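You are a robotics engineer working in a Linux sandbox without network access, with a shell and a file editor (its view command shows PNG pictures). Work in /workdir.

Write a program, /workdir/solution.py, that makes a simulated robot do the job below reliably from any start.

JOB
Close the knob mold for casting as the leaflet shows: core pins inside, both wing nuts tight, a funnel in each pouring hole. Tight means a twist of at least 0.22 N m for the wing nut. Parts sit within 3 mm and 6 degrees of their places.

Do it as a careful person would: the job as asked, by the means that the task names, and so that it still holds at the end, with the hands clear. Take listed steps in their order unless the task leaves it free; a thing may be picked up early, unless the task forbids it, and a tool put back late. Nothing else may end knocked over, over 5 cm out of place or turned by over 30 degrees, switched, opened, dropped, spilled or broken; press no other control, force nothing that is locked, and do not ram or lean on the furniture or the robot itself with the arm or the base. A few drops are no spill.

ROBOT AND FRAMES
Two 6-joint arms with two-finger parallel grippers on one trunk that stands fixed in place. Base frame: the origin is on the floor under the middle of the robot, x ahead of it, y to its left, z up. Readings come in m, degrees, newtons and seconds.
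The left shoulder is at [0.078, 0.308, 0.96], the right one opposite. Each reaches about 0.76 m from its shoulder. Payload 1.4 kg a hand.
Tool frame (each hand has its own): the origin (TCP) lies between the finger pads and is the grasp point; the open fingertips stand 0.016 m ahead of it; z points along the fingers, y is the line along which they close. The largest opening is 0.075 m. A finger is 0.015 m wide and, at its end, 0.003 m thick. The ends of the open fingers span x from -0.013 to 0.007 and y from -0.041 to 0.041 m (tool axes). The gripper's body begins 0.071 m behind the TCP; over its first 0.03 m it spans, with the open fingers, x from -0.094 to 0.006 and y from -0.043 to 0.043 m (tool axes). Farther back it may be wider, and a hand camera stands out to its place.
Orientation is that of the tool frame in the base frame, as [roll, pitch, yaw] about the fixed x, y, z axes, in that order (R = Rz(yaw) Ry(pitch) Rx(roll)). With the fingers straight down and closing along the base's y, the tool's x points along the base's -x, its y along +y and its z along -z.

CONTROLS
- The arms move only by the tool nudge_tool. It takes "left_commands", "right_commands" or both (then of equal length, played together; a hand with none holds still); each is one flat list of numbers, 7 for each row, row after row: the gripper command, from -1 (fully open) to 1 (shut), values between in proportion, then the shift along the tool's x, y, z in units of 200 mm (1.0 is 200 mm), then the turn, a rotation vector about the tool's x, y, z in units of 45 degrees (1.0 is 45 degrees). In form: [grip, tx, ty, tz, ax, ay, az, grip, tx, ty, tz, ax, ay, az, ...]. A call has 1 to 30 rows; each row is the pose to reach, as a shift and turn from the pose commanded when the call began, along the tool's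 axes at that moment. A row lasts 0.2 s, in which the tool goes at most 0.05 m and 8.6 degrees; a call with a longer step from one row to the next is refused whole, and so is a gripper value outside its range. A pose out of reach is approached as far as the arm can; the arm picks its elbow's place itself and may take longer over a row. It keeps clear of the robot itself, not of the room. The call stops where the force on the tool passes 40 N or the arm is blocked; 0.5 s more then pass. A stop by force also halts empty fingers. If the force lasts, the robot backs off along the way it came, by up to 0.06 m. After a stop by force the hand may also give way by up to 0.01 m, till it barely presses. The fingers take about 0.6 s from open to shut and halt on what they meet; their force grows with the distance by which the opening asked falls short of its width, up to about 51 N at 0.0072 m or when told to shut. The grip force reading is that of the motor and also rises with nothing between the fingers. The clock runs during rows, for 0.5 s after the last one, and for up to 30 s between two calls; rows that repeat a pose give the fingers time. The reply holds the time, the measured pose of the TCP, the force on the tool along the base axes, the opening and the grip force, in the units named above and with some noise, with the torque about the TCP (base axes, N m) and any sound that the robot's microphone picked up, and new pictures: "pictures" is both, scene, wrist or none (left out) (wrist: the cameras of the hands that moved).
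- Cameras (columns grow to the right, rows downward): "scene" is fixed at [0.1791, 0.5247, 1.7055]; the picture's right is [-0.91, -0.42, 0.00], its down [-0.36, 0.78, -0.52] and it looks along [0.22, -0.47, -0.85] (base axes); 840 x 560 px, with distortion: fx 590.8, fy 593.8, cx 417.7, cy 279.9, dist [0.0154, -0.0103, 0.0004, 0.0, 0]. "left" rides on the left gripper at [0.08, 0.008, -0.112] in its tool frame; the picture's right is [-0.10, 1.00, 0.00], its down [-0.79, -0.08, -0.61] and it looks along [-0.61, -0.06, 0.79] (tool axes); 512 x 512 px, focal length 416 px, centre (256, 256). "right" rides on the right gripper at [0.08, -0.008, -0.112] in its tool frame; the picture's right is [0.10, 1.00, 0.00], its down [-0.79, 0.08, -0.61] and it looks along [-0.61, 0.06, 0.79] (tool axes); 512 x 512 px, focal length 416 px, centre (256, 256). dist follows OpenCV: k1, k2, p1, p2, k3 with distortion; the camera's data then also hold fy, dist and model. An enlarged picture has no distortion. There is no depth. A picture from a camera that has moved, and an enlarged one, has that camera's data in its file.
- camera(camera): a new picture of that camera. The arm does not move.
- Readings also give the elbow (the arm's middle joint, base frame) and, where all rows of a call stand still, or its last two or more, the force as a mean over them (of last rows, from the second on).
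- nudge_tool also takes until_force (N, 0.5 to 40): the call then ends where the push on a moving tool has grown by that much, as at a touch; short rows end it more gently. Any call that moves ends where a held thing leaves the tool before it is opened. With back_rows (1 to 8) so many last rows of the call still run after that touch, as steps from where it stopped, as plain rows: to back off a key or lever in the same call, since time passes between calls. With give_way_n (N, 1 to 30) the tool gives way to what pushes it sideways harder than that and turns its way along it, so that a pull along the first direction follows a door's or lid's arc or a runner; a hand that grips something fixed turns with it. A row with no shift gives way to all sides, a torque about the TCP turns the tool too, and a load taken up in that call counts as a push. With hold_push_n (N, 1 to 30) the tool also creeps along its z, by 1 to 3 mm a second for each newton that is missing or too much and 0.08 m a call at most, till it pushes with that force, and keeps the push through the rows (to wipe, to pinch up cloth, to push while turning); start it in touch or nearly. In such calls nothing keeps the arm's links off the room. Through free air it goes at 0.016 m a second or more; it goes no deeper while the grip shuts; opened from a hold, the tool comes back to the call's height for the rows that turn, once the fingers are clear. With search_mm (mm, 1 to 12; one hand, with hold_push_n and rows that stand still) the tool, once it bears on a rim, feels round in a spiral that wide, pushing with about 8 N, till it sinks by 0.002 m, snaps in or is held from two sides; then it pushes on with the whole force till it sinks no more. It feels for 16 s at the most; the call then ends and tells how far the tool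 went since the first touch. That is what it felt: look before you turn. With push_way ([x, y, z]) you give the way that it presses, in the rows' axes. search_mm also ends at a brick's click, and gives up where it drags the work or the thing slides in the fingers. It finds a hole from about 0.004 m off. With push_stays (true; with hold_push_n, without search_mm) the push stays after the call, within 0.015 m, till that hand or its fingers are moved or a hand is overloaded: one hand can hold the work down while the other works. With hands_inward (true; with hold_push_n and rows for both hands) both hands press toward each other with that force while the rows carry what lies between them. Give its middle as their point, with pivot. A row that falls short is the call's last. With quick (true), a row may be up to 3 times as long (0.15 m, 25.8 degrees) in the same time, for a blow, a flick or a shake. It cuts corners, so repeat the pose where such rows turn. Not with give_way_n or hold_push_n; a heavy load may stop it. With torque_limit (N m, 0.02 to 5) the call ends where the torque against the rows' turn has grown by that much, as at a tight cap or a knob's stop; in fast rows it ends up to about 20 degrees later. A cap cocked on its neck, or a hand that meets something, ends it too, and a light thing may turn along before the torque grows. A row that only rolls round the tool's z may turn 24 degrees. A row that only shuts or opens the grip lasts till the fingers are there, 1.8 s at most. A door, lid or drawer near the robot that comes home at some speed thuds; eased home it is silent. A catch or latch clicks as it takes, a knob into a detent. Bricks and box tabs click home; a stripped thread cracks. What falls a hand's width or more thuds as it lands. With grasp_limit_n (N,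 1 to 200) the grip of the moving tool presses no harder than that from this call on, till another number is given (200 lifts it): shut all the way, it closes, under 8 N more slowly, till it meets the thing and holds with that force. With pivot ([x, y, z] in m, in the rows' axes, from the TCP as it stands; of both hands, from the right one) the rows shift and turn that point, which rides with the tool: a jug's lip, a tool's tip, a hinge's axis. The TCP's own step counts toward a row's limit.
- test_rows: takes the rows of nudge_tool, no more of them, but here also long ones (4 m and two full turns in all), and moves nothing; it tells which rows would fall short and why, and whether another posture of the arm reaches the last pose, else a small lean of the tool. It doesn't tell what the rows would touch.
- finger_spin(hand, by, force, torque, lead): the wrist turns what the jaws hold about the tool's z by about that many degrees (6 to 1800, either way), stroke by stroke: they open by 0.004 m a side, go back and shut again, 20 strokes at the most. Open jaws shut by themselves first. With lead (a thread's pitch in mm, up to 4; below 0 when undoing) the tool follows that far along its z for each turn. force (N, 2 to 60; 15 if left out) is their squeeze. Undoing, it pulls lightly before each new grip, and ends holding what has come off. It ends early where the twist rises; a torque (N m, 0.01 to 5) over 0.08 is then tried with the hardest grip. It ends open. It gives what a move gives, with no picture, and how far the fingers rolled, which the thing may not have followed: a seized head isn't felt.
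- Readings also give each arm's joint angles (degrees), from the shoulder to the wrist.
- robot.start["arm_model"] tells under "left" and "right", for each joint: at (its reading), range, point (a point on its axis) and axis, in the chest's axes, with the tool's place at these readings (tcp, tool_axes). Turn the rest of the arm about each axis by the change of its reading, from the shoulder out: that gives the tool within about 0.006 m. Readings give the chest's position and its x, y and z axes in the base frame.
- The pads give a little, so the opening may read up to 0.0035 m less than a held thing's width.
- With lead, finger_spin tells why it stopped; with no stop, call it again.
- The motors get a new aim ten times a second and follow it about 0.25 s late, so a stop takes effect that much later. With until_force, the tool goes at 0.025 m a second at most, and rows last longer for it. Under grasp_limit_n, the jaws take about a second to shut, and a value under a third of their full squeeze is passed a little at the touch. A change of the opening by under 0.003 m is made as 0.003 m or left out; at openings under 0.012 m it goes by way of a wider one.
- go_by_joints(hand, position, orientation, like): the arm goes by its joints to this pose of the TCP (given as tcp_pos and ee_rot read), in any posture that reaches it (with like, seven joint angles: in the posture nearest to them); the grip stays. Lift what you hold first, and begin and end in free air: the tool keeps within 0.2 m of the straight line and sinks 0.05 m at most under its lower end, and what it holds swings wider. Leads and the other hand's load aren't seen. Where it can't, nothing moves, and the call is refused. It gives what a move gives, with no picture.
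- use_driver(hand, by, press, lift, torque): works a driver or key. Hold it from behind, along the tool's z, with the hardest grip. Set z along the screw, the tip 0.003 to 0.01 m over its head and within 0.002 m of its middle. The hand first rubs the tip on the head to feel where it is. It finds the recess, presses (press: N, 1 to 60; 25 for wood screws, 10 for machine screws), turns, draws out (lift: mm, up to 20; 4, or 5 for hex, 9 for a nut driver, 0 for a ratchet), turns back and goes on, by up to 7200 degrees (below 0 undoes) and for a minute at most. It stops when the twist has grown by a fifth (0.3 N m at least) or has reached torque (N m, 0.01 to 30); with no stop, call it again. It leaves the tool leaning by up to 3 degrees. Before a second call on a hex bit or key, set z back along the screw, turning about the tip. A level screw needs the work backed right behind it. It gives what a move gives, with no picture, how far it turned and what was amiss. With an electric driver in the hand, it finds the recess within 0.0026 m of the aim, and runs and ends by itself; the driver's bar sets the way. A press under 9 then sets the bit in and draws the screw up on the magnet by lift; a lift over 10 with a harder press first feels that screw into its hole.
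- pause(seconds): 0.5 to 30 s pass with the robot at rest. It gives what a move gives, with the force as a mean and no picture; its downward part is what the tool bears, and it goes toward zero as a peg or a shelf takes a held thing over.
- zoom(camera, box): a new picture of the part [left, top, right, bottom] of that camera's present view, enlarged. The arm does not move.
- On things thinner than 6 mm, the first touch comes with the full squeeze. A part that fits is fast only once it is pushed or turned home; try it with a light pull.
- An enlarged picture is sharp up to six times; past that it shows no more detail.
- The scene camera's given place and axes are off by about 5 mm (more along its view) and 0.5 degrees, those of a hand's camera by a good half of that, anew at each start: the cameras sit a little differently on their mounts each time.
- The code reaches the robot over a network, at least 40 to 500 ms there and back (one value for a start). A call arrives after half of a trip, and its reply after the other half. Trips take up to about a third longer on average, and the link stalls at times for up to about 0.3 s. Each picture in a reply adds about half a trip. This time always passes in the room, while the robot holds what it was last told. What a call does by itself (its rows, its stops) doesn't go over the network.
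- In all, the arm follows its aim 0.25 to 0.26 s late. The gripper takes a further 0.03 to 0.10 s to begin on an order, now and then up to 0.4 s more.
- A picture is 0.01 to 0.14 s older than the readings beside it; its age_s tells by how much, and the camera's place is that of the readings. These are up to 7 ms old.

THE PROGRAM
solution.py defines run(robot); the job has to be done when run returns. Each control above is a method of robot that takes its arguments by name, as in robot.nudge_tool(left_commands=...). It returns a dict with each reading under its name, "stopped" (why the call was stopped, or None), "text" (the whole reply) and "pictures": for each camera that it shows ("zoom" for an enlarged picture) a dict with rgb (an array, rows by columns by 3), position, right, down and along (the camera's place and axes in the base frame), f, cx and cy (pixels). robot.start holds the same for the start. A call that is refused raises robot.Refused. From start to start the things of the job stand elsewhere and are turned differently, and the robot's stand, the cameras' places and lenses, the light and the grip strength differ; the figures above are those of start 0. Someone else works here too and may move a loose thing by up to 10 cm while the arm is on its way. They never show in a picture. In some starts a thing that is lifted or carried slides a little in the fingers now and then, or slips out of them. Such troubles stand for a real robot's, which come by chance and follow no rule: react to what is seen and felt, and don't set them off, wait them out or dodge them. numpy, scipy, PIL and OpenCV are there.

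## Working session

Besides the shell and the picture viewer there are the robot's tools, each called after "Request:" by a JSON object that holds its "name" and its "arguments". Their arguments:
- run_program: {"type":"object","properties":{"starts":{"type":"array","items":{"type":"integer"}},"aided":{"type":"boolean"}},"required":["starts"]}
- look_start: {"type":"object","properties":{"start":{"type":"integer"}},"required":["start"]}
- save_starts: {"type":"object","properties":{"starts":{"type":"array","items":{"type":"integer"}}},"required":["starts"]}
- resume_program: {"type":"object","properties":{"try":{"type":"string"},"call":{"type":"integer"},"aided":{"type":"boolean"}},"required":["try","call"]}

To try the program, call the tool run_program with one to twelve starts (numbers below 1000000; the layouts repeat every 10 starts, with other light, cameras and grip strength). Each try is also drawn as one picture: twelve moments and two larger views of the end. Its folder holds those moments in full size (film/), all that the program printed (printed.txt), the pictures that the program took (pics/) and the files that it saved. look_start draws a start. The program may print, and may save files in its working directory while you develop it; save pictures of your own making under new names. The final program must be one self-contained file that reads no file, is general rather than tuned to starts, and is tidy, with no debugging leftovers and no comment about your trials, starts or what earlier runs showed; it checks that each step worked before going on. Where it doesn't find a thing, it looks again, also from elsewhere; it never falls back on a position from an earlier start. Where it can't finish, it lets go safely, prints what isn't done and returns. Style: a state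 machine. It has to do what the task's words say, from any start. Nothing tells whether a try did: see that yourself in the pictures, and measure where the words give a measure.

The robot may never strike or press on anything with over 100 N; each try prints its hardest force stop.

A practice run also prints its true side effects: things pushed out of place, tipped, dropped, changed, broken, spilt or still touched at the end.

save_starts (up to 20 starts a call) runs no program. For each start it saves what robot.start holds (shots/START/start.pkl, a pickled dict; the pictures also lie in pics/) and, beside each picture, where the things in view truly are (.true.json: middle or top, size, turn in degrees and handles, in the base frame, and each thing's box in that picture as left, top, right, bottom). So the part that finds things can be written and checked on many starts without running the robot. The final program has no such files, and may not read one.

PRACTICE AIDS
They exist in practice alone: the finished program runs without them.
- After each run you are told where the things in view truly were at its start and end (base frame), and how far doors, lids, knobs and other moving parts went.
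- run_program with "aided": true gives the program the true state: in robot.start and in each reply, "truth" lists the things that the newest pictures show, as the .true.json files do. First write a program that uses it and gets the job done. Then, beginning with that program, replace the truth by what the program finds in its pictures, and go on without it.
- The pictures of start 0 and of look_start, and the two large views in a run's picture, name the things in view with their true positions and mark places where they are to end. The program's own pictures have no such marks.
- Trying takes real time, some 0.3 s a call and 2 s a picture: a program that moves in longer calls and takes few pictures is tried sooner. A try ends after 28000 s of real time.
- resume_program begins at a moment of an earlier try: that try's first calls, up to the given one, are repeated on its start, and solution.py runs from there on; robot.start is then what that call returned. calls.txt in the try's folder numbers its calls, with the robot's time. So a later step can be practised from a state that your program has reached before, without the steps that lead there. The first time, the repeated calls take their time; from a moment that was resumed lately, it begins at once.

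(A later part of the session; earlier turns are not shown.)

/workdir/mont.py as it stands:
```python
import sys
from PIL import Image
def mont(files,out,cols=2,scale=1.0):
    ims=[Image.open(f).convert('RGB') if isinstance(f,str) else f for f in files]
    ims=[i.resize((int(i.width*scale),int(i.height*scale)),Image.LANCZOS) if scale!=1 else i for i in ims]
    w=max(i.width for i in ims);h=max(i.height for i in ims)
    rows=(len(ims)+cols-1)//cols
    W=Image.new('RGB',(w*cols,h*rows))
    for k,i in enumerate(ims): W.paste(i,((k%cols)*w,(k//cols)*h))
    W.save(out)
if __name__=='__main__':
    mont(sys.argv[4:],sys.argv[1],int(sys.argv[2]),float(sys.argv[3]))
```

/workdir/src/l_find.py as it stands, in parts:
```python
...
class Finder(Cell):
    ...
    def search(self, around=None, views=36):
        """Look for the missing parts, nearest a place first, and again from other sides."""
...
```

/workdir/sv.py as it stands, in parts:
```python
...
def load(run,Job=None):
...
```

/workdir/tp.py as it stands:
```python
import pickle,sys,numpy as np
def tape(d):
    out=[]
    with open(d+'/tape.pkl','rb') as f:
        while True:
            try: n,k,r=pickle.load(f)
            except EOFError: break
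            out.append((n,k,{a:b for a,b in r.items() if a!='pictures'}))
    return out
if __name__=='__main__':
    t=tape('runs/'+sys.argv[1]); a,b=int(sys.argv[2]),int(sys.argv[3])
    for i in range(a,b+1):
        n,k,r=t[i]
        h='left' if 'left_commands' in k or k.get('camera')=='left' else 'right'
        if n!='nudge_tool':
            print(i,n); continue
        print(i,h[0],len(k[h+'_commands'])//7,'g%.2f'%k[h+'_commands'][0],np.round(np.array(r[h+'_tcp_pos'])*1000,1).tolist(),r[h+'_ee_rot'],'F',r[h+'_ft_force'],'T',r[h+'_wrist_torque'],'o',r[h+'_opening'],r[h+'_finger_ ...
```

View /workdir/v/a.png

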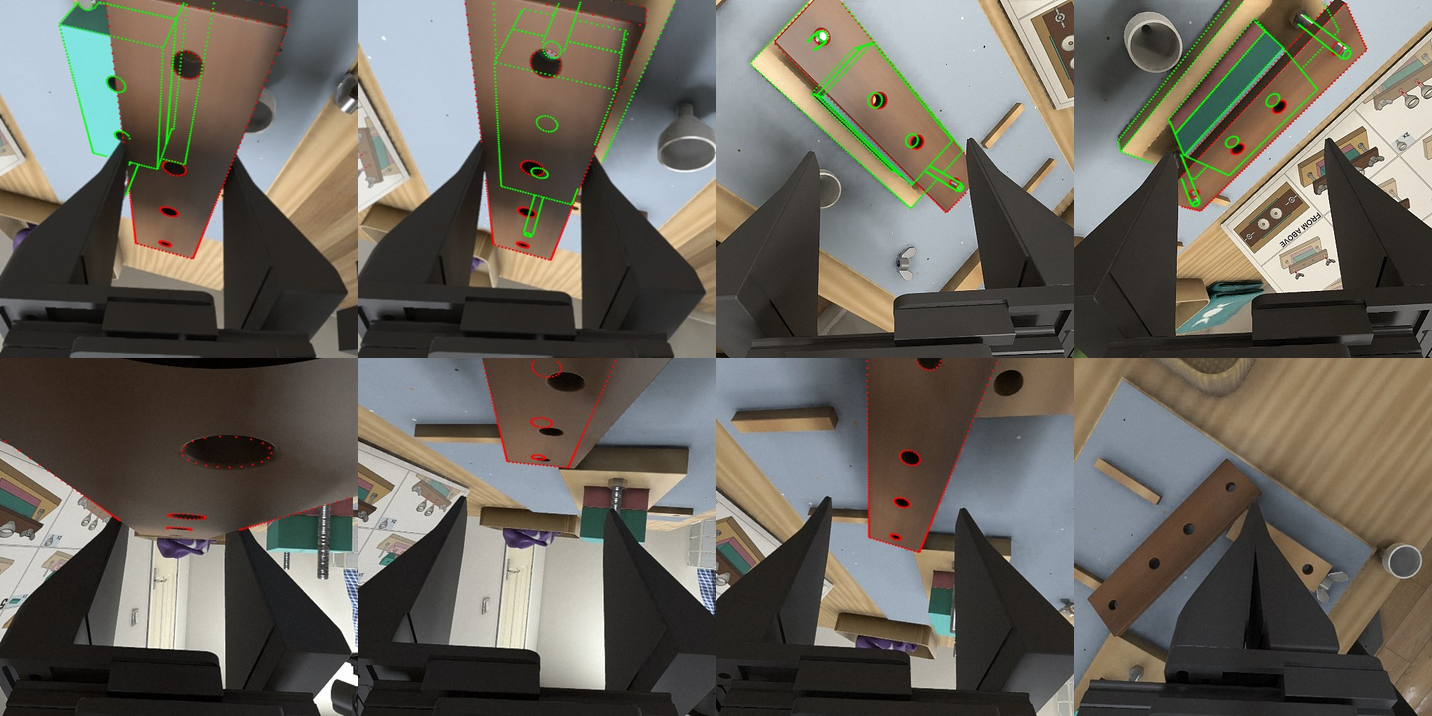

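```bash
cd /workdir && cat > tr.py <<'EOF'
"""tr.py run a b regex: truth changes"""
import sys,pickle,re
last={}
with open('runs/'+sys.argv[1]+'/tape.pkl','rb') as f:
    for c in range(int(sys.argv[3])+1):
        try: n,k,r=pickle.load(f)
        except EOFError: break
        if c<int(sys.argv[2]): continue
        for e in r.get('truth') or []:
            if re.search(sys.argv[4],e['name']):
                s='%s %s yaw %s tilt %s z %s'%(e['name'],[round(v*1000) for v in e['centre']],e.get('yaw'),e.get('tilt'),e.get('foot_top_z'))
                if s not in last: print(c,s); last[s]=1
EOF
python3 tr.py 046_start75 200 410 'teal|plate|base'; cat /tmp/bash_jobs.1000/ba1896215732/stdout
```

```text
200 teal mold half [526, 34, 804] yaw 90.0 tilt 0 z [0.79, 0.818]
200 clamp plate [635, -155, 766] yaw -90.0 tilt 0 z [0.761, 0.771]
200 clamp base [525, 35, 795] yaw -90.0 tilt 0 z [0.751, 0.839]
208 folded teal t-shirt [980, -430, 771] yaw -89.0 tilt 0 z [0.761, 0.782]
208 folded teal t-shirt [990, -426, 750] yaw -91.0 tilt 0 z [0.738, 0.762]
213 clamp plate [622, -163, 766] yaw -85.0 tilt 0 z [0.761, 0.771]
222 clamp plate [610, -171, 766] yaw -82.0 tilt 0 z [0.761, 0.771]
238 clamp plate [611, -170, 766] yaw -81.0 tilt 0 z [0.761, 0.771]
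239 clamp plate [610, -173, 811] yaw -82.0 tilt 1 z [0.805, 0.817]
241 clamp plate [473, 33, 879] yaw -89.0 tilt 0 z [0.874, 0.885]
242 clamp plate [476, 30, 867] yaw -90.0 tilt 1 z [0.861, 0.873]
244 clamp plate [522, 35, 870] yaw -90.0 tilt 1 z [0.863, 0.877]
245 clamp plate [526, 32, 845] yaw -90.0 tilt 0 z [0.839, 0.851]
247 clamp plate [525, 32, 847] yaw -90.0 tilt 1 z [0.841, 0.854]
249 clamp plate [526, 35, 842] yaw -90.0 tilt 1 z [0.836, 0.847]
251 teal mold half [526, 35, 804] yaw 90.0 tilt 0 z [0.79, 0.818]
251 clamp plate [526, 33, 847] yaw -90.0 tilt 1 z [0.841, 0.853]
252 clamp plate [526, 33, 846] yaw -90.0 tilt 1 z [0.84, 0.852]
253 clamp plate [527, 34, 844] yaw -90.0 tilt 0 z [0.838, 0.85]
255 clamp plate [526, 34, 852] yaw -90.0 tilt 0 z [0.846, 0.857]
256 clamp plate [525, 34, 851] yaw -90.0 tilt 0 z [0.845, 0.857]
257 clamp plate [525, 33, 844] yaw -90.0 tilt 0 z [0.839, 0.849]
259 clamp plate [526, 34, 851] yaw -90.0 tilt 0 z [0.846, 0.857]
260 clamp plate [526, 34, 851] yaw -90.0 tilt 0 z [0.845, 0.856]
261 clamp plate [528, 34, 844] yaw -90.0 tilt 0 z [0.839, 0.85]
263 clamp plate [526, 35, 866] yaw -90.0 tilt 0 z [0.86, 0.871]
264 clamp plate [477, 34, 882] yaw -90.0 tilt 0 z [0.876, 0.887]
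265 clamp plate [477, 33, 872] yaw -90.0 tilt 1 z [0.866, 0.878]
267 clamp plate [521, 37, 872] yaw -90.0 tilt 1 z [0.866, 0.878]
268 clamp plate [523, 33, 847] yaw -90.0 tilt 1 z [0.841, 0.853]
270 clamp plate [526, 33, 848] yaw -90.0 tilt 1 z [0.841, 0.854]
271 clamp plate [525, 33, 847] yaw -90.0 tilt 1 z [0.841, 0.853]
272 clamp plate [525, 34, 838] yaw -90.0 tilt 0 z [0.833, 0.844]
273 clamp plate [526, 35, 831] yaw -90.0 tilt 1 z [0.825, 0.837]
275 teal mold half [525, 35, 804] yaw 90.0 tilt 0 z [0.79, 0.818]
275 clamp plate [526, 35, 823] yaw -90.0 tilt 0 z [0.818, 0.828]
297 clamp plate [525, 36, 868] yaw -90.0 tilt 0 z [0.863, 0.873]
298 clamp plate [524, 36, 868] yaw -90.0 tilt 0 z [0.863, 0.873]
299 clamp plate [475, 37, 893] yaw -90.0 tilt 1 z [0.886, 0.899]
300 clamp plate [475, 37, 882] yaw -90.0 tilt 1 z [0.875, 0.889]
302 clamp plate [521, 32, 870] yaw -90.0 tilt 1 z [0.863, 0.876]
303 clamp plate [524, 35, 844] yaw -90.0 tilt 1 z [0.837, 0.85]
304 clamp plate [524, 35, 843] yaw -90.0 tilt 1 z [0.837, 0.85]
305 clamp plate [525, 36, 845] yaw -90.0 tilt 1 z [0.839, 0.852]
307 clamp plate [525, 35, 847] yaw -90.0 tilt 1 z [0.841, 0.853]
309 clamp plate [526, 34, 837] yaw -90.0 tilt 0 z [0.832, 0.842]
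310 clamp plate [526, 34, 829] yaw -90.0 tilt 0 z [0.824, 0.835]
311 clamp plate [525, 35, 829] yaw -90.0 tilt 1 z [0.823, 0.835]
312 clamp plate [524, 35, 823] yaw -90.0 tilt 0 z [0.818, 0.828]
339 teal mold half [521, 38, 847] yaw 90.0 tilt 1 z [0.832, 0.862]
339 clamp plate [521, 37, 866] yaw -90.0 tilt 1 z [0.859, 0.872]
341 teal mold half [473, 41, 867] yaw 90.0 tilt 1 z [0.852, 0.883]
341 clamp plate [473, 41, 886] yaw -90.0 tilt 1 z [0.879, 0.894]
342 teal mold half [474, 39, 861] yaw 90.0 tilt 1 z [0.846, 0.876]
342 clamp plate [474, 39, 880] yaw -90.0 tilt 1 z [0.874, 0.886]
343 clamp plate [474, 39, 880] yaw -90.0 tilt 1 z [0.873, 0.886]
344 teal mold half [523, 33, 849] yaw 90.0 tilt 1 z [0.834, 0.864]
344 clamp plate [522, 33, 868] yaw -90.0 tilt 1 z [0.862, 0.875]
345 teal mold half [524, 36, 826] yaw 90.0 tilt 1 z [0.811, 0.84]
345 clamp plate [524, 36, 845] yaw -90.0 tilt 1 z [0.838, 0.851]
346 teal mold half [524, 36, 825] yaw 90.0 tilt 1 z [0.811, 0.84]
346 clamp plate [524, 36, 844] yaw -90.0 tilt 1 z [0.838, 0.851]
347 teal mold half [525, 36, 828] yaw 90.0 tilt 1 z [0.813, 0.842]
347 clamp plate [525, 36, 847] yaw -90.0 tilt 1 z [0.841, 0.853]
348 teal mold half [525, 36, 827] yaw 90.0 tilt 1 z [0.812, 0.842]
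348 clamp plate [525, 36, 846] yaw -90.0 tilt 1 z [0.84, 0.852]
349 teal mold half [527, 37, 829] yaw 91.0 tilt 0 z [0.815, 0.844]
349 clamp plate [527, 36, 848] yaw -89.0 tilt 0 z [0.843, 0.854]
351 teal mold half [526, 36, 818] yaw 90.0 tilt 0 z [0.804, 0.832]
351 clamp plate [526, 36, 837] yaw -90.0 tilt 0 z [0.832, 0.843]
352 teal mold half [525, 35, 809] yaw 89.0 tilt 1 z [0.794, 0.824]
352 clamp plate [525, 35, 828] yaw -90.0 tilt 1 z [0.822, 0.834]
353 teal mold half [525, 36, 808] yaw 89.0 tilt 1 z [0.793, 0.823]
353 clamp plate [525, 36, 827] yaw -90.0 tilt 1 z [0.821, 0.833]
380 clamp plate [525, 35, 823] yaw -90.0 tilt 0 z [0.818, 0.828]
381 teal mold half [520, 39, 840] yaw 90.0 tilt 2 z [0.824, 0.856]
381 clamp plate [522, 37, 859] yaw -89.0 tilt 2 z [0.851, 0.867]
383 teal mold half [471, 40, 870] yaw 90.0 tilt 1 z [0.855, 0.885]
383 clamp plate [472, 38, 889] yaw -90.0 tilt 1 z [0.883, 0.896]
384 teal mold half [472, 38, 862] yaw 90.0 tilt 1 z [0.847, 0.876]
384 clamp plate [473, 37, 881] yaw -90.0 tilt 1 z [0.875, 0.886]
386 teal mold half [472, 39, 859] yaw 90.0 tilt 1 z [0.844, 0.874]
386 clamp plate [473, 38, 878] yaw -90.0 tilt 1 z [0.872, 0.884]
387 teal mold half [522, 36, 834] yaw 90.0 tilt 2 z [0.818, 0.849]
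387 clamp plate [524, 34, 853] yaw -90.0 tilt 2 z [0.846, 0.86]
388 teal mold half [521, 36, 810] yaw 90.0 tilt 2 z [0.795, 0.826]
388 clamp plate [524, 35, 829] yaw -90.0 tilt 2 z [0.822, 0.836]
389 teal mold half [521, 36, 810] yaw 90.0 tilt 2 z [0.795, 0.825]
389 clamp plate [524, 35, 829] yaw -90.0 tilt 2 z [0.823, 0.835]
390 clamp plate [524, 35, 829] yaw -90.0 tilt 2 z [0.823, 0.834]
391 teal mold half [521, 36, 809] yaw 90.0 tilt 0 z [0.795, 0.823]
391 clamp plate [524, 35, 828] yaw -90.0 tilt 0 z [0.823, 0.833]
400 teal mold half [524, 36, 806] yaw 90.0 tilt 1 z [0.791, 0.822]
400 clamp plate [525, 35, 825] yaw -90.0 tilt 1 z [0.818, 0.832]
401 teal mold half [517, 31, 838] yaw 90.0 tilt 3 z [0.821, 0.855]
401 clamp plate [518, 32, 857] yaw -90.0 tilt 3 z [0.847, 0.866]
401 clamp base [525, 36, 795] yaw -90.0 tilt 0 z [0.751, 0.839]
402 clamp plate [518, 32, 857] yaw -90.0 tilt 3 z [0.848, 0.866]
403 teal mold half [474, 28, 869] yaw 90.0 tilt 2 z [0.853, 0.885]
403 clamp plate [474, 29, 888] yaw -90.0 tilt 2 z [0.88, 0.896]
404 teal mold half [473, 30, 864] yaw 89.0 tilt 1 z [0.848, 0.879]
404 clamp plate [473, 31, 883] yaw -91.0 tilt 1 z [0.876, 0.889]
405 teal mold half [473, 30, 863] yaw 89.0 tilt 1 z [0.848, 0.879]
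405 clamp plate [473, 31, 882] yaw -91.0 tilt 1 z [0.876, 0.889]
407 teal mold half [524, 31, 837] yaw 90.0 tilt 1 z [0.822, 0.853]
407 clamp plate [525, 33, 856] yaw -90.0 tilt 1 z [0.849, 0.863]
408 teal mold half [526, 32, 821] yaw 90.0 tilt 1 z [0.806, 0.836]
409 teal mold half [526, 32, 810] yaw 90.0 tilt 1 z [0.795, 0.825]
[[6.56, 10.72], [8.16, 2.4], [12.2, 3.58], [21.31, 12.59], [22.29, 19.68], [18.54, 23.28], [11.69, 21.53]]
```

```bash
cd /workdir && grep -E "\] (nut|tighten|twists|SETBACK|mold)" runs/046_start73/log.txt | tail -22 | cut -c1-210; cat /tmp/bash_jobs.1000/ba1896215732/std*; python3 mont.py v/a.png 4 0.7 $(ls runs/046_start73/t*nut.jpg | tail -4)
```

```text
[456 937s] nut 0.798 [82.4, 0.8, 78.6] 78.1 7.89
[463 954s] nut 0.725 [82.6, 1.0, 77.7] 77 -172
[466 960s] nut 0.766 [82.2, 0.1, 76.9] 77.7 -171
[501 998s] twists 0.00/0/13/4 0.08/0/16/4 0.14/1/16/4 0.16/1/16/6 0.12/0/16/7 0.13/2/16/8 0.15/1/16/9 C 0.10/2/15/5 0.06/1/11/6 0.13/1/17/7 0.11/1/13/8 C 0.17/2/15/1 0.10/2/11/2 0.16/2/16/3 0.14/1/14/4 0.16/1/1
[504 1000s] nut 0.832 [81.4, 1.1, 78.3] 79.9 168
[504 1000s] tighten left False 20.9
[506 1006s] mold 0.896 237 [1.8 -2.6 1.9 -0.4 -0.1 -0.6]
[507 1006s] nut 0.757 [-83.2, 0.5, 76.6] 76.9 -10.7
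[542 1044s] twists -0.04/0/15/3 0.10/0/16/4 0.19/2/15/4 0.11/1/16/3 0.13/2/16/4 0.06/0/14/3 0.12/0/16/3 0.12/0/15/3 0.19/0/12/4 0.15/0/15/5 0.14/0/16/6 0.13/0/16/7 0.19/0/16/8 C 0.10/0/15/6 0.15/0/12/7 0.13/0/1
[544 1046s] mold 0.81 160 [-2.4 1. -3.1 -1. 1.3 1.2]
[545 1046s] nut 0.787 [-83.4, 2.4, 77.3] 82.7 144
[545 1046s] tighten left False 25.8
[547 1052s] mold 0.858 609 [0.9 3.2 2.5 1.3 -0.1 -1. ]
[548 1052s] nut 0.647 [80.9, 2.3, 78.4] 76 -9.94
[583 1090s] twists -0.07/0/15/3 0.11/0/15/5 0.17/0/15/4 0.07/0/15/5 0.16/2/16/6 0.16/0/15/7 0.15/1/15/8 C 0.11/0/17/6 0.12/1/16/6 0.13/1/16/7 0.12/2/15/8 0.11/1/26/9 C 0.13/2/15/6 0.16/2/12/6 0.13/2/12/7 0.13/1
[585 1092s] mold 0.862 345 [-1.3 -2.9 -0.1 -0.1 -0.4 -0. ]
[586 1092s] mold 0.678 652 [-0.3 0.3 0.1 0.2 0.3 0.2]
[586 1092s] nut 0.758 [81.6, 2.3, 76.7] 78.5 -14.5
[586 1092s] tighten left False 4.6
[588 1098s] mold 0.848 202 [1.3 -0.1 3.1 0.3 0.4 0.2]
[589 1098s] nut 0.293 [-84.3, 1.5, 83.0] 83.2 107
[589 1098s] SETBACK TIGHTEN a wing nut is not to be seen on its stud
[[6.56, 10.72], [8.16, 2.4], [12.2, 3.58], [21.31, 12.59], [22.29, 19.68], [18.54, 23.28], [11.69, 21.53]]
```

View /workdir/v/a.png

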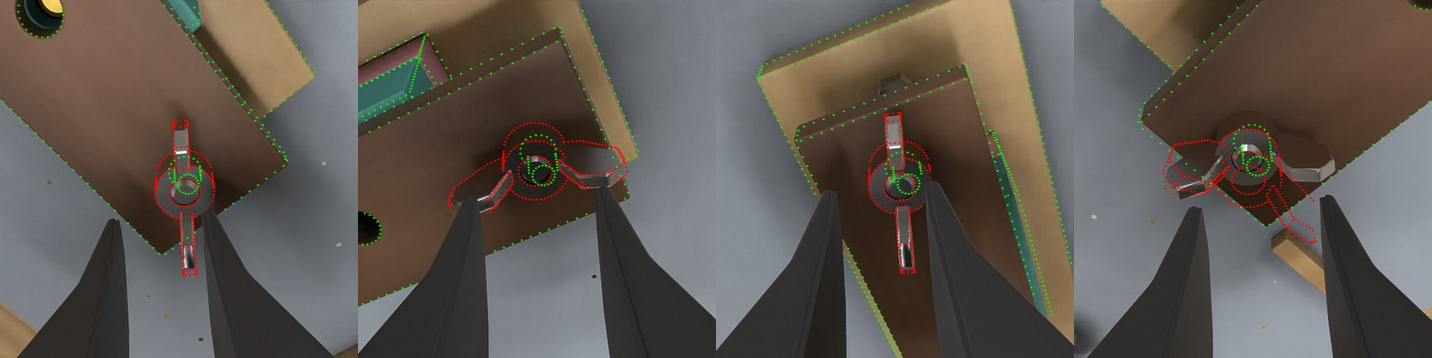

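```bash
cd /workdir && for s in 70 72 77 79; do echo "== $s"; grep -E "\] tighten" runs/046_start$s/log.txt | awk '{printf "%s %s %s | ", substr($4,1,1),substr($5,1,1),$6}'; echo; done; grep -E "\] twists" runs/046_start79/log.txt | tail -7 | cut -c1-520; ps aux | grep texam | head -4
```

```text
== 70
l F 5.84 | l F 59.3 | l F 10.8 | l F 39.7 | l T 44.2 | l T 37.9 | l T -4.53 | 
== 72
l F 11.7 | l F 87.7 | l F 4.34 | l T 44.2 | l F 5.62 | l T 16.8 | l F 1.29 | l T 3.8 | l T 64.6 | l F -56.7 | l T -3.88 | l T 44 | l T 3.04 | 
== 77
l F 19.7 | l F 11.7 | l F -6.17 | l F 12.1 | l F -4.84 | l F -8.42 | l F -1.49 | l F 1.16 | l F -1.14 | l F -0.34 | l T -13.3 | l T 4.4 | 
== 79
l F 10.8 | l F -75.6 | l F -0.623 | r F -80.8 | l F -1.61 | l F -83.2 | l F 6.23 | l F -12.9 | l F 0.147 | l F -14.3 | l T -67.7 | l T -0.103 | 
[716 1219s] twists -0.07/0/15/2 0.09/0/13/4 0.09/0/13/5 0.09/3/11/5 0.16/4/13/7 0.10/4/15/6 0.13/4/14/8 0.11/2/11/7 0.11/2/14/8 C 0.12/1/13/8 C 0.14/1/14/9 C 0.05/0/19/10 C 0.09/0/21/9 C 0.11/0/20/8 C 0.05/0/20/9 C 0.10/0/19/7 0.08/0/18/7 [-4.6 -4.3 2.8 -1. 0.5 0. ]
[763 1271s] twists 0.00/0/16/6 0.12/0/13/6 0.05/0/10/5 0.11/1/14/6 0.07/2/9/5 0.13/1/14/6 0.13/1/9/7 0.08/1/13/8 C 0.11/1/13/2 0.07/1/11/2 0.11/2/13/3 0.19/2/15/3 0.12/2/13/6 0.10/1/14/6 0.14/1/9/9 C 0.12/2/12/7 0.11/1/9/9 C 0.20/2/14/7 0.16/2/12/8 0.15/1/14/10 C 0.16/1/14/7 0.13/1/13/7 0.18/1/15/8 C 0.18/1/15/5 0.17/0/14/7 0.26/1/14/7 0.17/1/13/6 0.23/1/13/8 C 0.12/0/13/6 0.10/1/12/5 [-4.2 -1.1 -6.3 -0.6 1.1 1. ]
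[812 1329s] twists 0.03/0/13/5 0.09/0/15/5 0.03/0/12/5 0.07/0/11/6 0.11/0/15/7 0.12/0/11/9 C 0.08/0/16/6 0.05/0/15/8 0.10/0/16/9 C 0.19/0/15/9 C 0.13/0/14/7 0.12/0/13/8 C 0.13/0/15/9 C 0.15/2/15/9 C 0.17/1/13/4 0.18/1/14/5 0.13/2/15/6 0.10/2/11/7 0.10/3/15/8 C 0.15/1/14/10 C 0.03/1/14/8 C 0.20/1/15/9 C 0.14/0/20/8 C 0.09/0/22/7 0.04/0/19/8 0.09/0/29/10 C 0.12/0/21/9 C [-2.4 -2.5 6.5 -1.2 -0.5 7.1]
[853 1374s] twists 0.02/1/14/5 0.08/1/14/4 0.10/0/11/5 0.07/1/14/3 0.08/1/8/5 0.06/1/13/6 0.15/1/11/7 0.10/1/14/8 C 0.06/1/14/2 0.12/2/8/2 0.10/2/14/4 0.11/2/14/4 0.10/1/11/6 0.10/1/10/7 0.08/1/9/9 C 0.08/1/13/2 0.12/1/11/4 0.13/1/15/5 0.14/1/15/6 0.12/0/14/7 0.16/1/14/7 0.14/0/14/10 C 0.18/1/13/6 0.13/0/14/7 0.16/0/14/8 0.11/2/14/7 0.25/1/14/7 0.13/1/14/8 0.19/0/15/6 [-5.9 -1.7 -5.8 -1.1 1.4 4.7]
[907 1439s] twists 0.04/0/14/5 0.09/0/11/4 0.10/0/11/4 0.06/0/12/4 0.10/0/10/6 0.09/0/11/6 0.18/0/13/7 0.22/0/16/9 C 0.15/0/19/6 0.15/0/18/9 C 0.04/0/16/7 0.07/0/14/8 C 0.07/0/15/10 C 0.11/0/16/10 C 0.14/0/17/9 C 0.12/2/15/4 0.13/1/12/4 0.12/1/15/5 0.12/2/13/7 0.13/4/14/7 0.17/2/15/9 C 0.13/2/14/8 C 0.14/2/16/8 C 0.13/1/15/11 C 0.20/0/18/10 C 0.12/0/15/10 C 0.14/0/18/12 C 0.11/1/16/12 C 0.32/7/15/10 0.17/1/11/9 C [-1.3 -1.6 5.4 -1.7 -0.3 7.8]
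[944 1480s] twists -0.09/1/12/6 0.05/0/10/7 0.08/1/10/6 0.07/1/12/6 0.08/1/8/7 0.08/2/12/8 0.08/2/8/9 C 0.12/2/12/3 0.15/3/9/4 0.13/2/8/5 0.13/2/8/6 0.09/1/9/7 0.09/1/8/8 0.13/2/9/9 C 0.13/1/8/2 0.13/2/8/3 0.15/1/12/4 0.15/0/13/6 0.13/2/13/6 0.28/4/12/6 0.36/7/14/6 0.28/7/10/6 0.43/17/13/6 0.59/17/13/6 [1.7 -5. -9.4 -2.2 0. 5.8]
[962 1503s] twists -0.05/1/16/6 0.05/0/16/5 0.08/0/16/5 0.06/0/11/4 0.08/0/11/5 0.72/8/14/6 [-4.7 0.7 -5.5 0.7 2.1 5.9]
agent    10254  0.0  0.0   4320  2656 ?        S    22:22   0:00 grep texam
```

```bash
cd /workdir && sed -n '/^\[156 /,/^\[262 /p' runs/046_start78/log.txt | grep -v "colour\|>> CHOOSE\|>> TAKE\|>> RECOVER\|hover" | cut -c1-190 | head -64; python3 tr.py 046_start78 130 300 'base|pin'| head -40
```

```text
[156 347s] closed 0.0106 59.4 [1.1 -0.3 1.7 0.1 -0.3 -0.2]
[158 349s] load 0.84 113 1.45 [2.2 0.4 -2.7 0.6 4.2 1.4]
[158 349s] >> RELAY
[162 360s] relay 0 [-0.8 0.7 1. 0.2 0.4 -0.2] [-0.9, 0.0, 5.0]
[166 364s] spot core pin 0.811 149 [-1.6 -0.1 0.5 1.7 0. 1. ]
[166 364s] plan core pin left 4.06 True w 0.012 lean put 49.5 part tilt 0.555
[168 368s] spot core pin 0.745 137 [2.4 1. -2. -7.4 89.6 -3.3]
[168 368s] approach [2.6 1. -3.9 -7.4 -0.1 -0.6] lean 45.5
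[171 374s] short [0.4 -1.7 21.9 -1.6 0.6 0.3]
[171 374s] SETBACK TAKE the fingers did not get to the core pin
[172 375s] plan core pin left 5.73 True w 0.012 lean put 64.4 part tilt 0.555
[174 378s] spot core pin 0.825 114 [-0.1 -2.3 -3.4 1.4 89.8 -6.2]
[174 378s] approach [-0.1 -2.3 -2.6 3.1 0. -0. ] lean 27.4
[177 382s] short [2.6 -1.5 6.5 -1.3 -0.7 0.2]
[177 382s] SETBACK TAKE the fingers did not get to the core pin
[178 384s] plan core pin left 7.32 True w 0.012 lean put 59.4 part tilt 0.555
[180 386s] spot core pin 0.786 136 [-0.4 2.1 0.5 1.7 -0.1 0.3]
[180 386s] approach [-0.5 2.1 0.9 1.7 0. 0.3] lean 30.7
[183 391s] short [0.7 -1.6 5.7 -1. -0.3 -0.1]
[183 391s] SETBACK TAKE the fingers did not get to the core pin
[184 392s] plan core pin left 8.93 True w 0.012 lean put 49.5 part tilt 0.555
[186 394s] spot core pin 0.806 136 [0.1 -0.3 2.4 -3.9 -0.1 -0.3]
[186 394s] approach [0.2 -0.4 1.4 -3.9 -0.1 -0.3] lean 44.7
[189 398s] short [1.7 -1.5 19. -1. 0.1 0.1]
[189 398s] SETBACK TAKE the fingers did not get to the core pin
[190 400s] plan core pin left 9.68 True w 0.012 lean put 64.4 part tilt 0.555
[192 405s] spot core pin 0.714 120 [-0.1 -1.4 2.4 5.4 0.1 0.4]
[192 405s] approach [-0.2 -1.4 3.8 5.4 0.1 0.4] lean 24.3
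[195 410s] closed 0.0106 60.3 [-0.9 -1.4 -0.1 -1.3 0.1 0.2]
[197 412s] load 0.825 90 0.97 [0.4 -0.3 1.1 0.2 0.5 -0.3]
[197 412s] >> INSERT
[207 428s] load 0.784 69 0.506 [1.8 0.1 -2.5 0.4 0.3 -0.8]
[207 428s] mold 0.722 749 [0.7 0.9 -0.1 0. -0.1 0.2]
[211 436s] down [0.7 1. 9.1 0.7 -0.2 -0.3] [-2.6, -1.1, 4.7]
[213 436s] mold 0.697 715 [0.4 -0.1 -0.2 -0.1 0.1 0.3]
[213 436s] seen [0.2 1.1 9.3 0.8 -0.3 -0.3]
[216 440s] load 0.509 98 1.43 [1. 0.5 0.4 0.6 -0.6 -1.2]
[216 440s] mold 0.666 670 [-0.2 -0.5 -0.2 -0. -0.2 0.1]
[217 446s] down [3.4 2.6 13.9 2.3 -1.2 -0.2] [-2.0, -0.3, 8.0]
[219 446s] load 0.487 88 0.315 [0.5 0.4 -0.4 -0.3 -2.3 0.5]
[219 446s] mold 0.669 660 [0.2 1. -0.1 0.1 0.2 0.3]
[219 446s] seen [3. 1.7 14. 2.2 -1.4 -0.2]
[220 450s] <nudge_tool> {} left hand out of reach, approached as far as the arm can: row 3 (row 3: joint 6 at its end (1 is at the shoulder); short by 0.036 m and 2.0 degrees)
[222 450s] load 0.714 85 9.87 [9.4 -0.9 2. -1.4 2.8 3. ]
[222 450s] mold 0.439 870 [0. 0.3 -0.2 -0. -0.1 -0.2]
[222 450s] mold 0.534 920 [-7.1 -5.7 -0. 0.5 0. -0.1]
[222 450s] SETBACK INSERT the mold is not where it was
[227 465s] relay 0 [0.3 0.6 -8.8 0.1 0.4 0.1] [3.9, 1.5, 0.2]
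[231 468s] spot core pin 0.791 136 [-10.6 16.4 3.5 3.3 0.1 0.5]
[231 468s] >> AUDIT
[233 472s] mold 0.57 817 [-17.6 -15.6 -0.6 0.1 0.7 -6.7]
[236 476s] PLACED core pin 1 1 112 [0.8 0.3 0.1 0.2 -0.7 -0. ]
[236 476s] plan core pin left 5.15 True w 0.012 lean put 55.3 part tilt 0.412
[238 480s] spot core pin 0.796 137 [1.2 1.6 3. -1.5 89.5 -1.2]
[238 480s] approach [1.1 1.6 3.2 0.9 0. 0.2] lean 35.4
[241 485s] short [0.4 -1.8 5.9 -1.5 0.1 0.4]
[241 485s] SETBACK TAKE the fingers did not get to the core pin
[242 486s] plan core pin left 7.28 True w 0.012 lean put 60.1 part tilt 0.412
[244 488s] spot core pin 0.774 137 [0.5 -1.4 0.3 -2.2 90. -0.6]
[244 488s] approach [0.5 -1.4 0.4 0.2 0. -0.1] lean 30.3
[247 493s] short [-0.3 -0.4 5. -0.6 0.1 0.1]
[247 493s] SETBACK TAKE the fingers did not get to the core pin
[248 495s] plan core pin left 7.58 True w 0.012 lean put 65.3 part tilt 0.412
[250 497s] spot core pin 0.704 136 [0.3 0.6 -0.7 4.7 0.2 0.3]
130 pink mold half [375, 185, 780] yaw -90.0 tilt 0 z [0.766, 0.795]
130 core pin [574, 346, 746] yaw 89.0 tilt 90 z [0.738, 0.754]
130 core pin [375, 210, 803] yaw -164.0 tilt 1 z [0.788, 0.818]
130 clamp base [375, 185, 795] yaw -90.0 tilt 0 z [0.751, 0.839]
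131 core pin [375, 210, 793] yaw -164.0 tilt 1 z [0.778, 0.808]
132 core pin [375, 210, 789] yaw -164.0 tilt 1 z [0.774, 0.804]
134 core pin [375, 210, 789] yaw -164.0 tilt 0 z [0.774, 0.804]
138 core pin [566, 377, 746] yaw -161.0 tilt 90 z [0.738, 0.754]
156 core pin [567, 378, 746] yaw -162.0 tilt 90 z [0.738, 0.754]
157 core pin [567, 378, 792] yaw -162.0 tilt 90 z [0.783, 0.8]
158 core pin [566, 378, 792] yaw -162.0 tilt 90 z [0.784, 0.8]
159 core pin [480, 215, 786] yaw -14.0 tilt 95 z [0.777, 0.796]
160 core pin [486, 212, 787] yaw 1.0 tilt 90 z [0.778, 0.795]
161 core pin [482, 214, 763] yaw 1.0 tilt 90 z [0.754, 0.771]
162 core pin [481, 214, 757] yaw 1.0 tilt 90 z [0.749, 0.765]
195 core pin [480, 213, 757] yaw 1.0 tilt 90 z [0.749, 0.766]
196 core pin [480, 213, 805] yaw 1.0 tilt 90 z [0.797, 0.814]
198 core pin [375, 161, 835] yaw -10.0 tilt 1 z [0.82, 0.851]
199 core pin [375, 163, 827] yaw -10.0 tilt 1 z [0.812, 0.842]
202 core pin [375, 163, 799] yaw -10.0 tilt 1 z [0.784, 0.814]
205 core pin [376, 162, 802] yaw -10.0 tilt 1 z [0.787, 0.817]
208 core pin [378, 162, 803] yaw -10.0 tilt 1 z [0.788, 0.818]
211 core pin [378, 164, 799] yaw -10.0 tilt 2 z [0.784, 0.814]
214 pink mold half [376, 186, 780] yaw -90.0 tilt 0 z [0.766, 0.795]
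214 core pin [394, 178, 805] yaw -10.0 tilt 2 z [0.79, 0.82]
214 core pin [376, 210, 789] yaw -164.0 tilt 0 z [0.774, 0.804]
217 core pin [398, 178, 805] yaw -10.0 tilt 4 z [0.789, 0.82]
220 pink mold half [357, 169, 780] yaw -97.0 tilt 0 z [0.766, 0.795]
220 core pin [326, 112, 812] yaw -11.0 tilt 4 z [0.797, 0.827]
220 core pin [360, 193, 789] yaw -170.0 tilt 0 z [0.774, 0.804]
220 clamp base [358, 170, 795] yaw -97.0 tilt 0 z [0.751, 0.839]
221 core pin [326, 112, 812] yaw -11.0 tilt 4 z [0.796, 0.827]
224 core pin [326, 111, 864] yaw -11.0 tilt 4 z [0.848, 0.879]
225 core pin [473, 239, 871] yaw 0.0 tilt 93 z [0.862, 0.88]
226 core pin [473, 236, 857] yaw -1.0 tilt 92 z [0.848, 0.866]
227 core pin [474, 235, 846] yaw -1.0 tilt 93 z [0.837, 0.855]
228 core pin [472, 235, 844] yaw -1.0 tilt 93 z [0.835, 0.853]
229 core pin [472, 233, 757] yaw 1.0 tilt 90 z [0.749, 0.765]
253 core pin [472, 233, 757] yaw 1.0 tilt 90 z [0.748, 0.765]
254 core pin [471, 233, 804] yaw 1.0 tilt 90 z [0.796, 0.813]
```

```bash
cd /workdir && python3 tp.py 046_start78 198 222 j | grep -v "camera\|zoom" | cut -c1-200; sed -n '/^\[198 /,/^\[216 /p' runs/046_start78/log.txt | grep hover;  python3 mont.py v/a.png 4 0.7 runs/046_start78/t02{04,13,16,19}*look.jpg
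```

```text
198 l 22 g1.00 [369.4, 150.0, 852.0] [177.5, 65.4, -137.9] F [-0.4, -0.1, 1.0] T [0.0, 0.04, 0.0] o 0.0106 60.2  [48.6, 27.1, 0.0, 116.0, 44.1, 155.2, 96.9]
199 l 8 g1.00 [369.4, 152.1, 843.5] [177.7, 65.2, -137.9] F [1.4, 0.7, 1.6] T [0.01, 0.1, 0.01] o 0.0106 59.3  [48.2, 27.8, 0.0, 117.4, 41.1, 155.1, 95.8]
202 l 6 g1.00 [369.2, 151.2, 815.5] [177.6, 65.4, -138.2] F [0.5, 0.0, 0.8] T [0.03, 0.08, 0.0] o 0.0106 60.1  [48.4, 32.1, 0.0, 118.9, 35.1, 155.3, 95.7]
205 l 8 g1.00 [370.2, 150.1, 818.8] [177.1, 65.5, -138.4] F [0.7, -0.1, 1.2] T [0.01, 0.06, -0.03] o 0.0106 59.9  [48.5, 32.3, 0.0, 117.6, 37.2, 155.3, 96.6]
208 l 8 g1.00 [372.9, 150.2, 819.6] [177.3, 65.6, -138.1] F [-0.2, -0.5, 1.2] T [-0.02, 0.03, 0.02] o 0.0106 59.6  [48.2, 32.3, 0.0, 117.3, 37.0, 155.5, 96.1]
211 l 8 g1.00 [372.6, 152.3, 814.9] [174.8, 66.4, -140.8] F [-2.6, -1.1, 4.7] T [-0.02, 0.09, -0.02] o 0.0106 60.2  [48.2, 33.5, 0.0, 117.6, 36.2, 156.3, 95.6]
214 l 9 g1.00 [388.6, 166.2, 820.7] [175.2, 65.9, -140.2] F [0.2, -0.9, 3.1] T [-0.03, 0.13, 0.03] o 0.0106 60.0  [44.3, 30.7, 0.0, 120.0, 27.9, 156.0, 86.4]
217 l 8 g1.00 [392.5, 166.2, 819.8] [170.4, 67.5, -144.5] F [-2.0, -0.3, 8.0] T [-0.02, 0.07, 0.07] o 0.0106 59.7  [44.4, 32.9, 0.0, 117.9, 29.8, 157.8, 86.7]
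220 l 10 g1.00 [321.2, 100.5, 830.3] [171.3, 64.3, -145.2] F [-0.5, 2.0, -0.2] T [0.0, -0.04, -0.05] o 0.0106 60.0  [60.0, 37.5, 0.0, 106.4, 63.8, 151.0, 116.8]
```

```bash
cd /workdir; wc -l src/*.py; cat /tmp/bash_jobs.1000/ba1896215732/rc 2>/dev/null; tail -30 /tmp/bash_jobs.1000/ba1896215732/stdout; cat mk.sh main.py mlib.py devkit.py
```

```text
   102 src/a_geo.py
   150 src/b_shape.py
   130 src/c_parts.py
   202 src/d_view.py
   165 src/e_kinds.py
    92 src/f_kin.py
   200 src/g_arm.py
    94 src/h_room.py
   131 src/i_plan.py
   290 src/k_cell.py
   199 src/l_find.py
   347 src/n_bench.py
   112 src/p_nuts.py
   223 src/q_job.py
  2437 total
0
[[6.56, 10.72], [8.16, 2.4], [12.2, 3.58], [21.31, 12.59], [22.29, 19.68], [18.54, 23.28], [11.69, 21.53]]
145
funnel time 3.09
  true  3 786:0.82 694:0.92 449:0.99 median 0.92
  missed 
  false 727:0.63/70 99:0.61/64 309:0.60/65 658:0.60nut/66 182:0.60/64 308:0.58/65 666:0.57nut/66 736:0.56nut/71 844:0.56/76 603:0.56/65 671:0.56nut/66 52:0.56nut/63 288:0.56nut/65 456:0.55/65
wing nut time 5.54
  true  92 19:0.34 633:0.36 297:0.42 339:0.44 331:0.45 99:0.54 832:0.56 92:0.58 679:0.64 97:0.66 671:0.66 290:0.72 289:0.72 914:0.73 52:0.74 30:0.74 median 0.81
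  missed 
  false 603:0.66/65 722:0.65pin/70 23:0.63/61 786:0.63nel/73 787:0.63/73 44:0.62/62 157:0.61/64 901:0.60/78 728:0.60/70 746:0.60/71 699:0.59/68 182:0.59/64 444:0.58/65 670:0.56/66
core pin time 2.71
  true  8 722:0.65 715:0.69 2:0.95 854:0.95 713:0.95 728:0.96 10:0.96 40:1.00 median 0.95
  missed 
  false 685:1.00/67 892:0.89/77 670:0.77/66 235:0.76/64 828:0.75nut/75 282:0.74nut/65 279:0.74nut/65 837:0.73nut/76 850:0.72nut/76 882:0.72nut/76 157:0.72/64 659:0.72nut/66 89:0.70nut/64 690:0.70nut/68
#!/bin/bash
cd /workdir && cat src/[a-y]_*.py devkit.py mlib.py "$@" > solution.py && python3 -c "import solution"
_run=Job.run
def _wrap(name):
    f=getattr(Job,name)
    def g(self):
        save(self,'c%d'%_T['calls']) if name in('do_choose',) and not _T.get('replay') else None
        return f(self)
    setattr(Job,name,g)
_wrap('do_choose')
def run(robot):
    robot=Spy(robot)
    if RESUME: job=restore(robot,RESUME); job.run(State.CHOOSE)
    else: Job(robot).run()
    note('END')
RESUME=None
def save(cell,tag):
    st={'arms':[{k:v for k,v in a.__dict__.items() if k in('errors','mount','aim','friction','droop','droop_gain','grip')} for a in cell.arms],
        'load':[(cell.things.index(a.load[0]),a.load[1]) if a.load else None for a in cell.arms],'working':[a in cell.working for a in cell.arms],
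        'things':[(t.kind.name,t.pose,t.seat) for t in cell.things],'calls':_T['calls'],'start':{k:v for k,v in cell.robot.start.items()} if not _T.get('saved') else None,
        'job':{k:v for k,v in cell.__dict__.items() if k in('lost_at','tight','doubted','audited','setbacks','rounds')},'run_in':[cell.things.index(t) for t in cell.run_in],
        'grasped':[(cell.arms.index(a),T) for a,T in cell.grasped]}
    if st['start']: pickle.dump(st['start'],open('state_start.pkl','wb')); _T['saved']=True
    st['start']=None; pickle.dump(st,open(f'state_{tag}.pkl','wb'))
def restore(robot,path):
    import os
    st=pickle.load(open(path,'rb')); now=robot.start; robot.start=st['start'] or pickle.load(open(os.path.dirname(path)+'/state_start.pkl','rb')); cell=Job(robot); cell.things=[]
    K={k.name:k for k in (PINK,TEAL,PLATE,PIN,FUNNEL,NUT,BASE,BOARD,LEAFLET)}
    for n,p,s in st['things']: t=Thing(K[n],p); t.seat=s; cell.things.append(t)
    cell.base=[t for t in cell.things if t.kind is BASE][0]; cell.board=[t for t in cell.things if t.kind is BOARD][0]
    cell.leaflet=[t for t in cell.things if t.kind is LEAFLET][0]
    for a,d,l in zip(cell.arms,st['arms'],st['load']): a.__dict__.update(d); a.reply=now; a.load=(cell.things[l[0]],l[1]) if l else None
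    cell.working={a for a,w in zip(cell.arms,st['working']) if w}; _T['calls']=st['calls']
    cell.__dict__.update(st.get('job',{})); cell.run_in={cell.things[i] for i in st.get('run_in',[])}; cell.grasped=[(cell.arms[i],T) for i,T in st.get('grasped',[])]
    return cell


# ---- development only
import pickle
from PIL import Image
np.set_printoptions(precision=2, suppress=True, linewidth=200)
_T = {'n': 0, 'robot': None, 'calls': 0, 'clock': 0}
def _f(w):
    if isinstance(w, np.ndarray) and w.shape == (6,) and np.abs(w).max() < 3.2 and np.abs(w[:3]).max() < 0.12: return str(np.r_[w[:3] / MM, w[3:] / DEG].round(1))
    if isinstance(w, (float, np.floating)): return '%.3g' % w
    return str(w)
def note(*words):
    with open('log.txt', 'a') as f: f.write('[%d %.0fs] ' % (_T['calls'], _T['clock']) + ' '.join(' '.join(_f(w) for w in words).split()).replace('[ ', '[') + '\n')
def trace(tag, view, items):
    img = view.rgb.copy()
    for k, (shape, T) in enumerate(items):
        keep = view.screens; view.screens = [s for s in keep if not isinstance(s[0], Thing)]
        W = apply(T, view.visible(shape, T)[0]); view.screens = keep
        for u, v in view.project(W): cv2.circle(img, (int(u * 16), int(v * 16)), 13, [(255, 0, 0), (0, 255, 0), (255, 255, 0), (0, 0, 255), (255, 0, 255), (0, 255, 255)][k % 6], -1, cv2.LINE_AA, 4)
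    _T['n'] += 1
    Image.fromarray(img).save('t%04d_%03d_%s.jpg' % (_T['calls'], _T['n'], tag), quality=88)
class Spy:
    def __init__(s, robot): s.r = robot; s.start = robot.start; s.Refused = robot.Refused; s.truth = robot.start.get('truth'); _T['robot'] = s; record('start', {}, robot.start)
    def __getattr__(s, name):
        def call(**k):
            r = getattr(s.r, name)(**k); _T['calls'] += 1; _T['clock'] = r.get('clock', _T['clock']); s.last = r
            if r.get('truth'): s.truth = r['truth']
            record(name, k, r)
            extra = [l for l in r['text'].split('\n') if not any(l.startswith(p) for p in ('clock', 'left_', 'right_', 'chest', 'head pan', 'left joints', 'right joints', 'stops so far'))] if name not in ('camera', 'zoom') else []
            if r.get('stopped') or extra: note('   <%s>' % name, {a: b for a, b in k.items() if 'commands' not in a}, ' / '.join(extra)[:300])
            return r
        return call
KN = {'pink mold half': PINK, 'teal mold half': TEAL, 'clamp plate': PLATE, 'core pin': PIN, 'small funnel': FUNNEL, 'wing nut': NUT, 'clamp base': BASE}
def thing_of(e):
    k = KN[e['name']]; T = turn(EZ, e['yaw'] * DEG) @ turn(EX, e['tilt'] * DEG); T[:3, 3] = np.array(e['centre']) - T[:3, :3] @ k.middle; return Thing(k, T)
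def from_truth(cell, L):
    b = [e for e in L if 'base' in e['name']][0]['centre']
    cell.board = Thing(BOARD, shift(b[0] + 0.01, b[1], MAT_Z))
    cell.things = [thing_of(e) for e in L if e['name'] in KN] + [cell.board, Thing(LEAFLET, shift(b[0] + 0.22, b[1], TABLE_Z))]
    cell.base = [t for t in cell.things if t.kind is BASE][0]; cell.base.pose[2, 3] = MAT_Z
def truth_of(name):
    return [(np.array(e['centre']) / MM).round(1).tolist() + [e.get('yaw'), e.get('tilt')] for e in _T['robot'].truth if name in e['name']]
def saved_layout():
    import os, re
    return pickle.load(open('/workdir/layouts.pkl', 'rb'))[int(re.search(r'start(\d+)', os.getcwd()).group(1)) % 10]
def record(name, k, r):
    if _T.get('replay'): return
    r = dict(r); r['pictures'] = {c: {**p, 'rgb': cv2.imencode('.png', np.ascontiguousarray(p['rgb']), [cv2.IMWRITE_PNG_COMPRESSION, 1])[1]} for c, p in (r.get('pictures') or {}).items()}
    with open('tape.pkl', 'ab') as f: pickle.dump((name, k, r), f)
```

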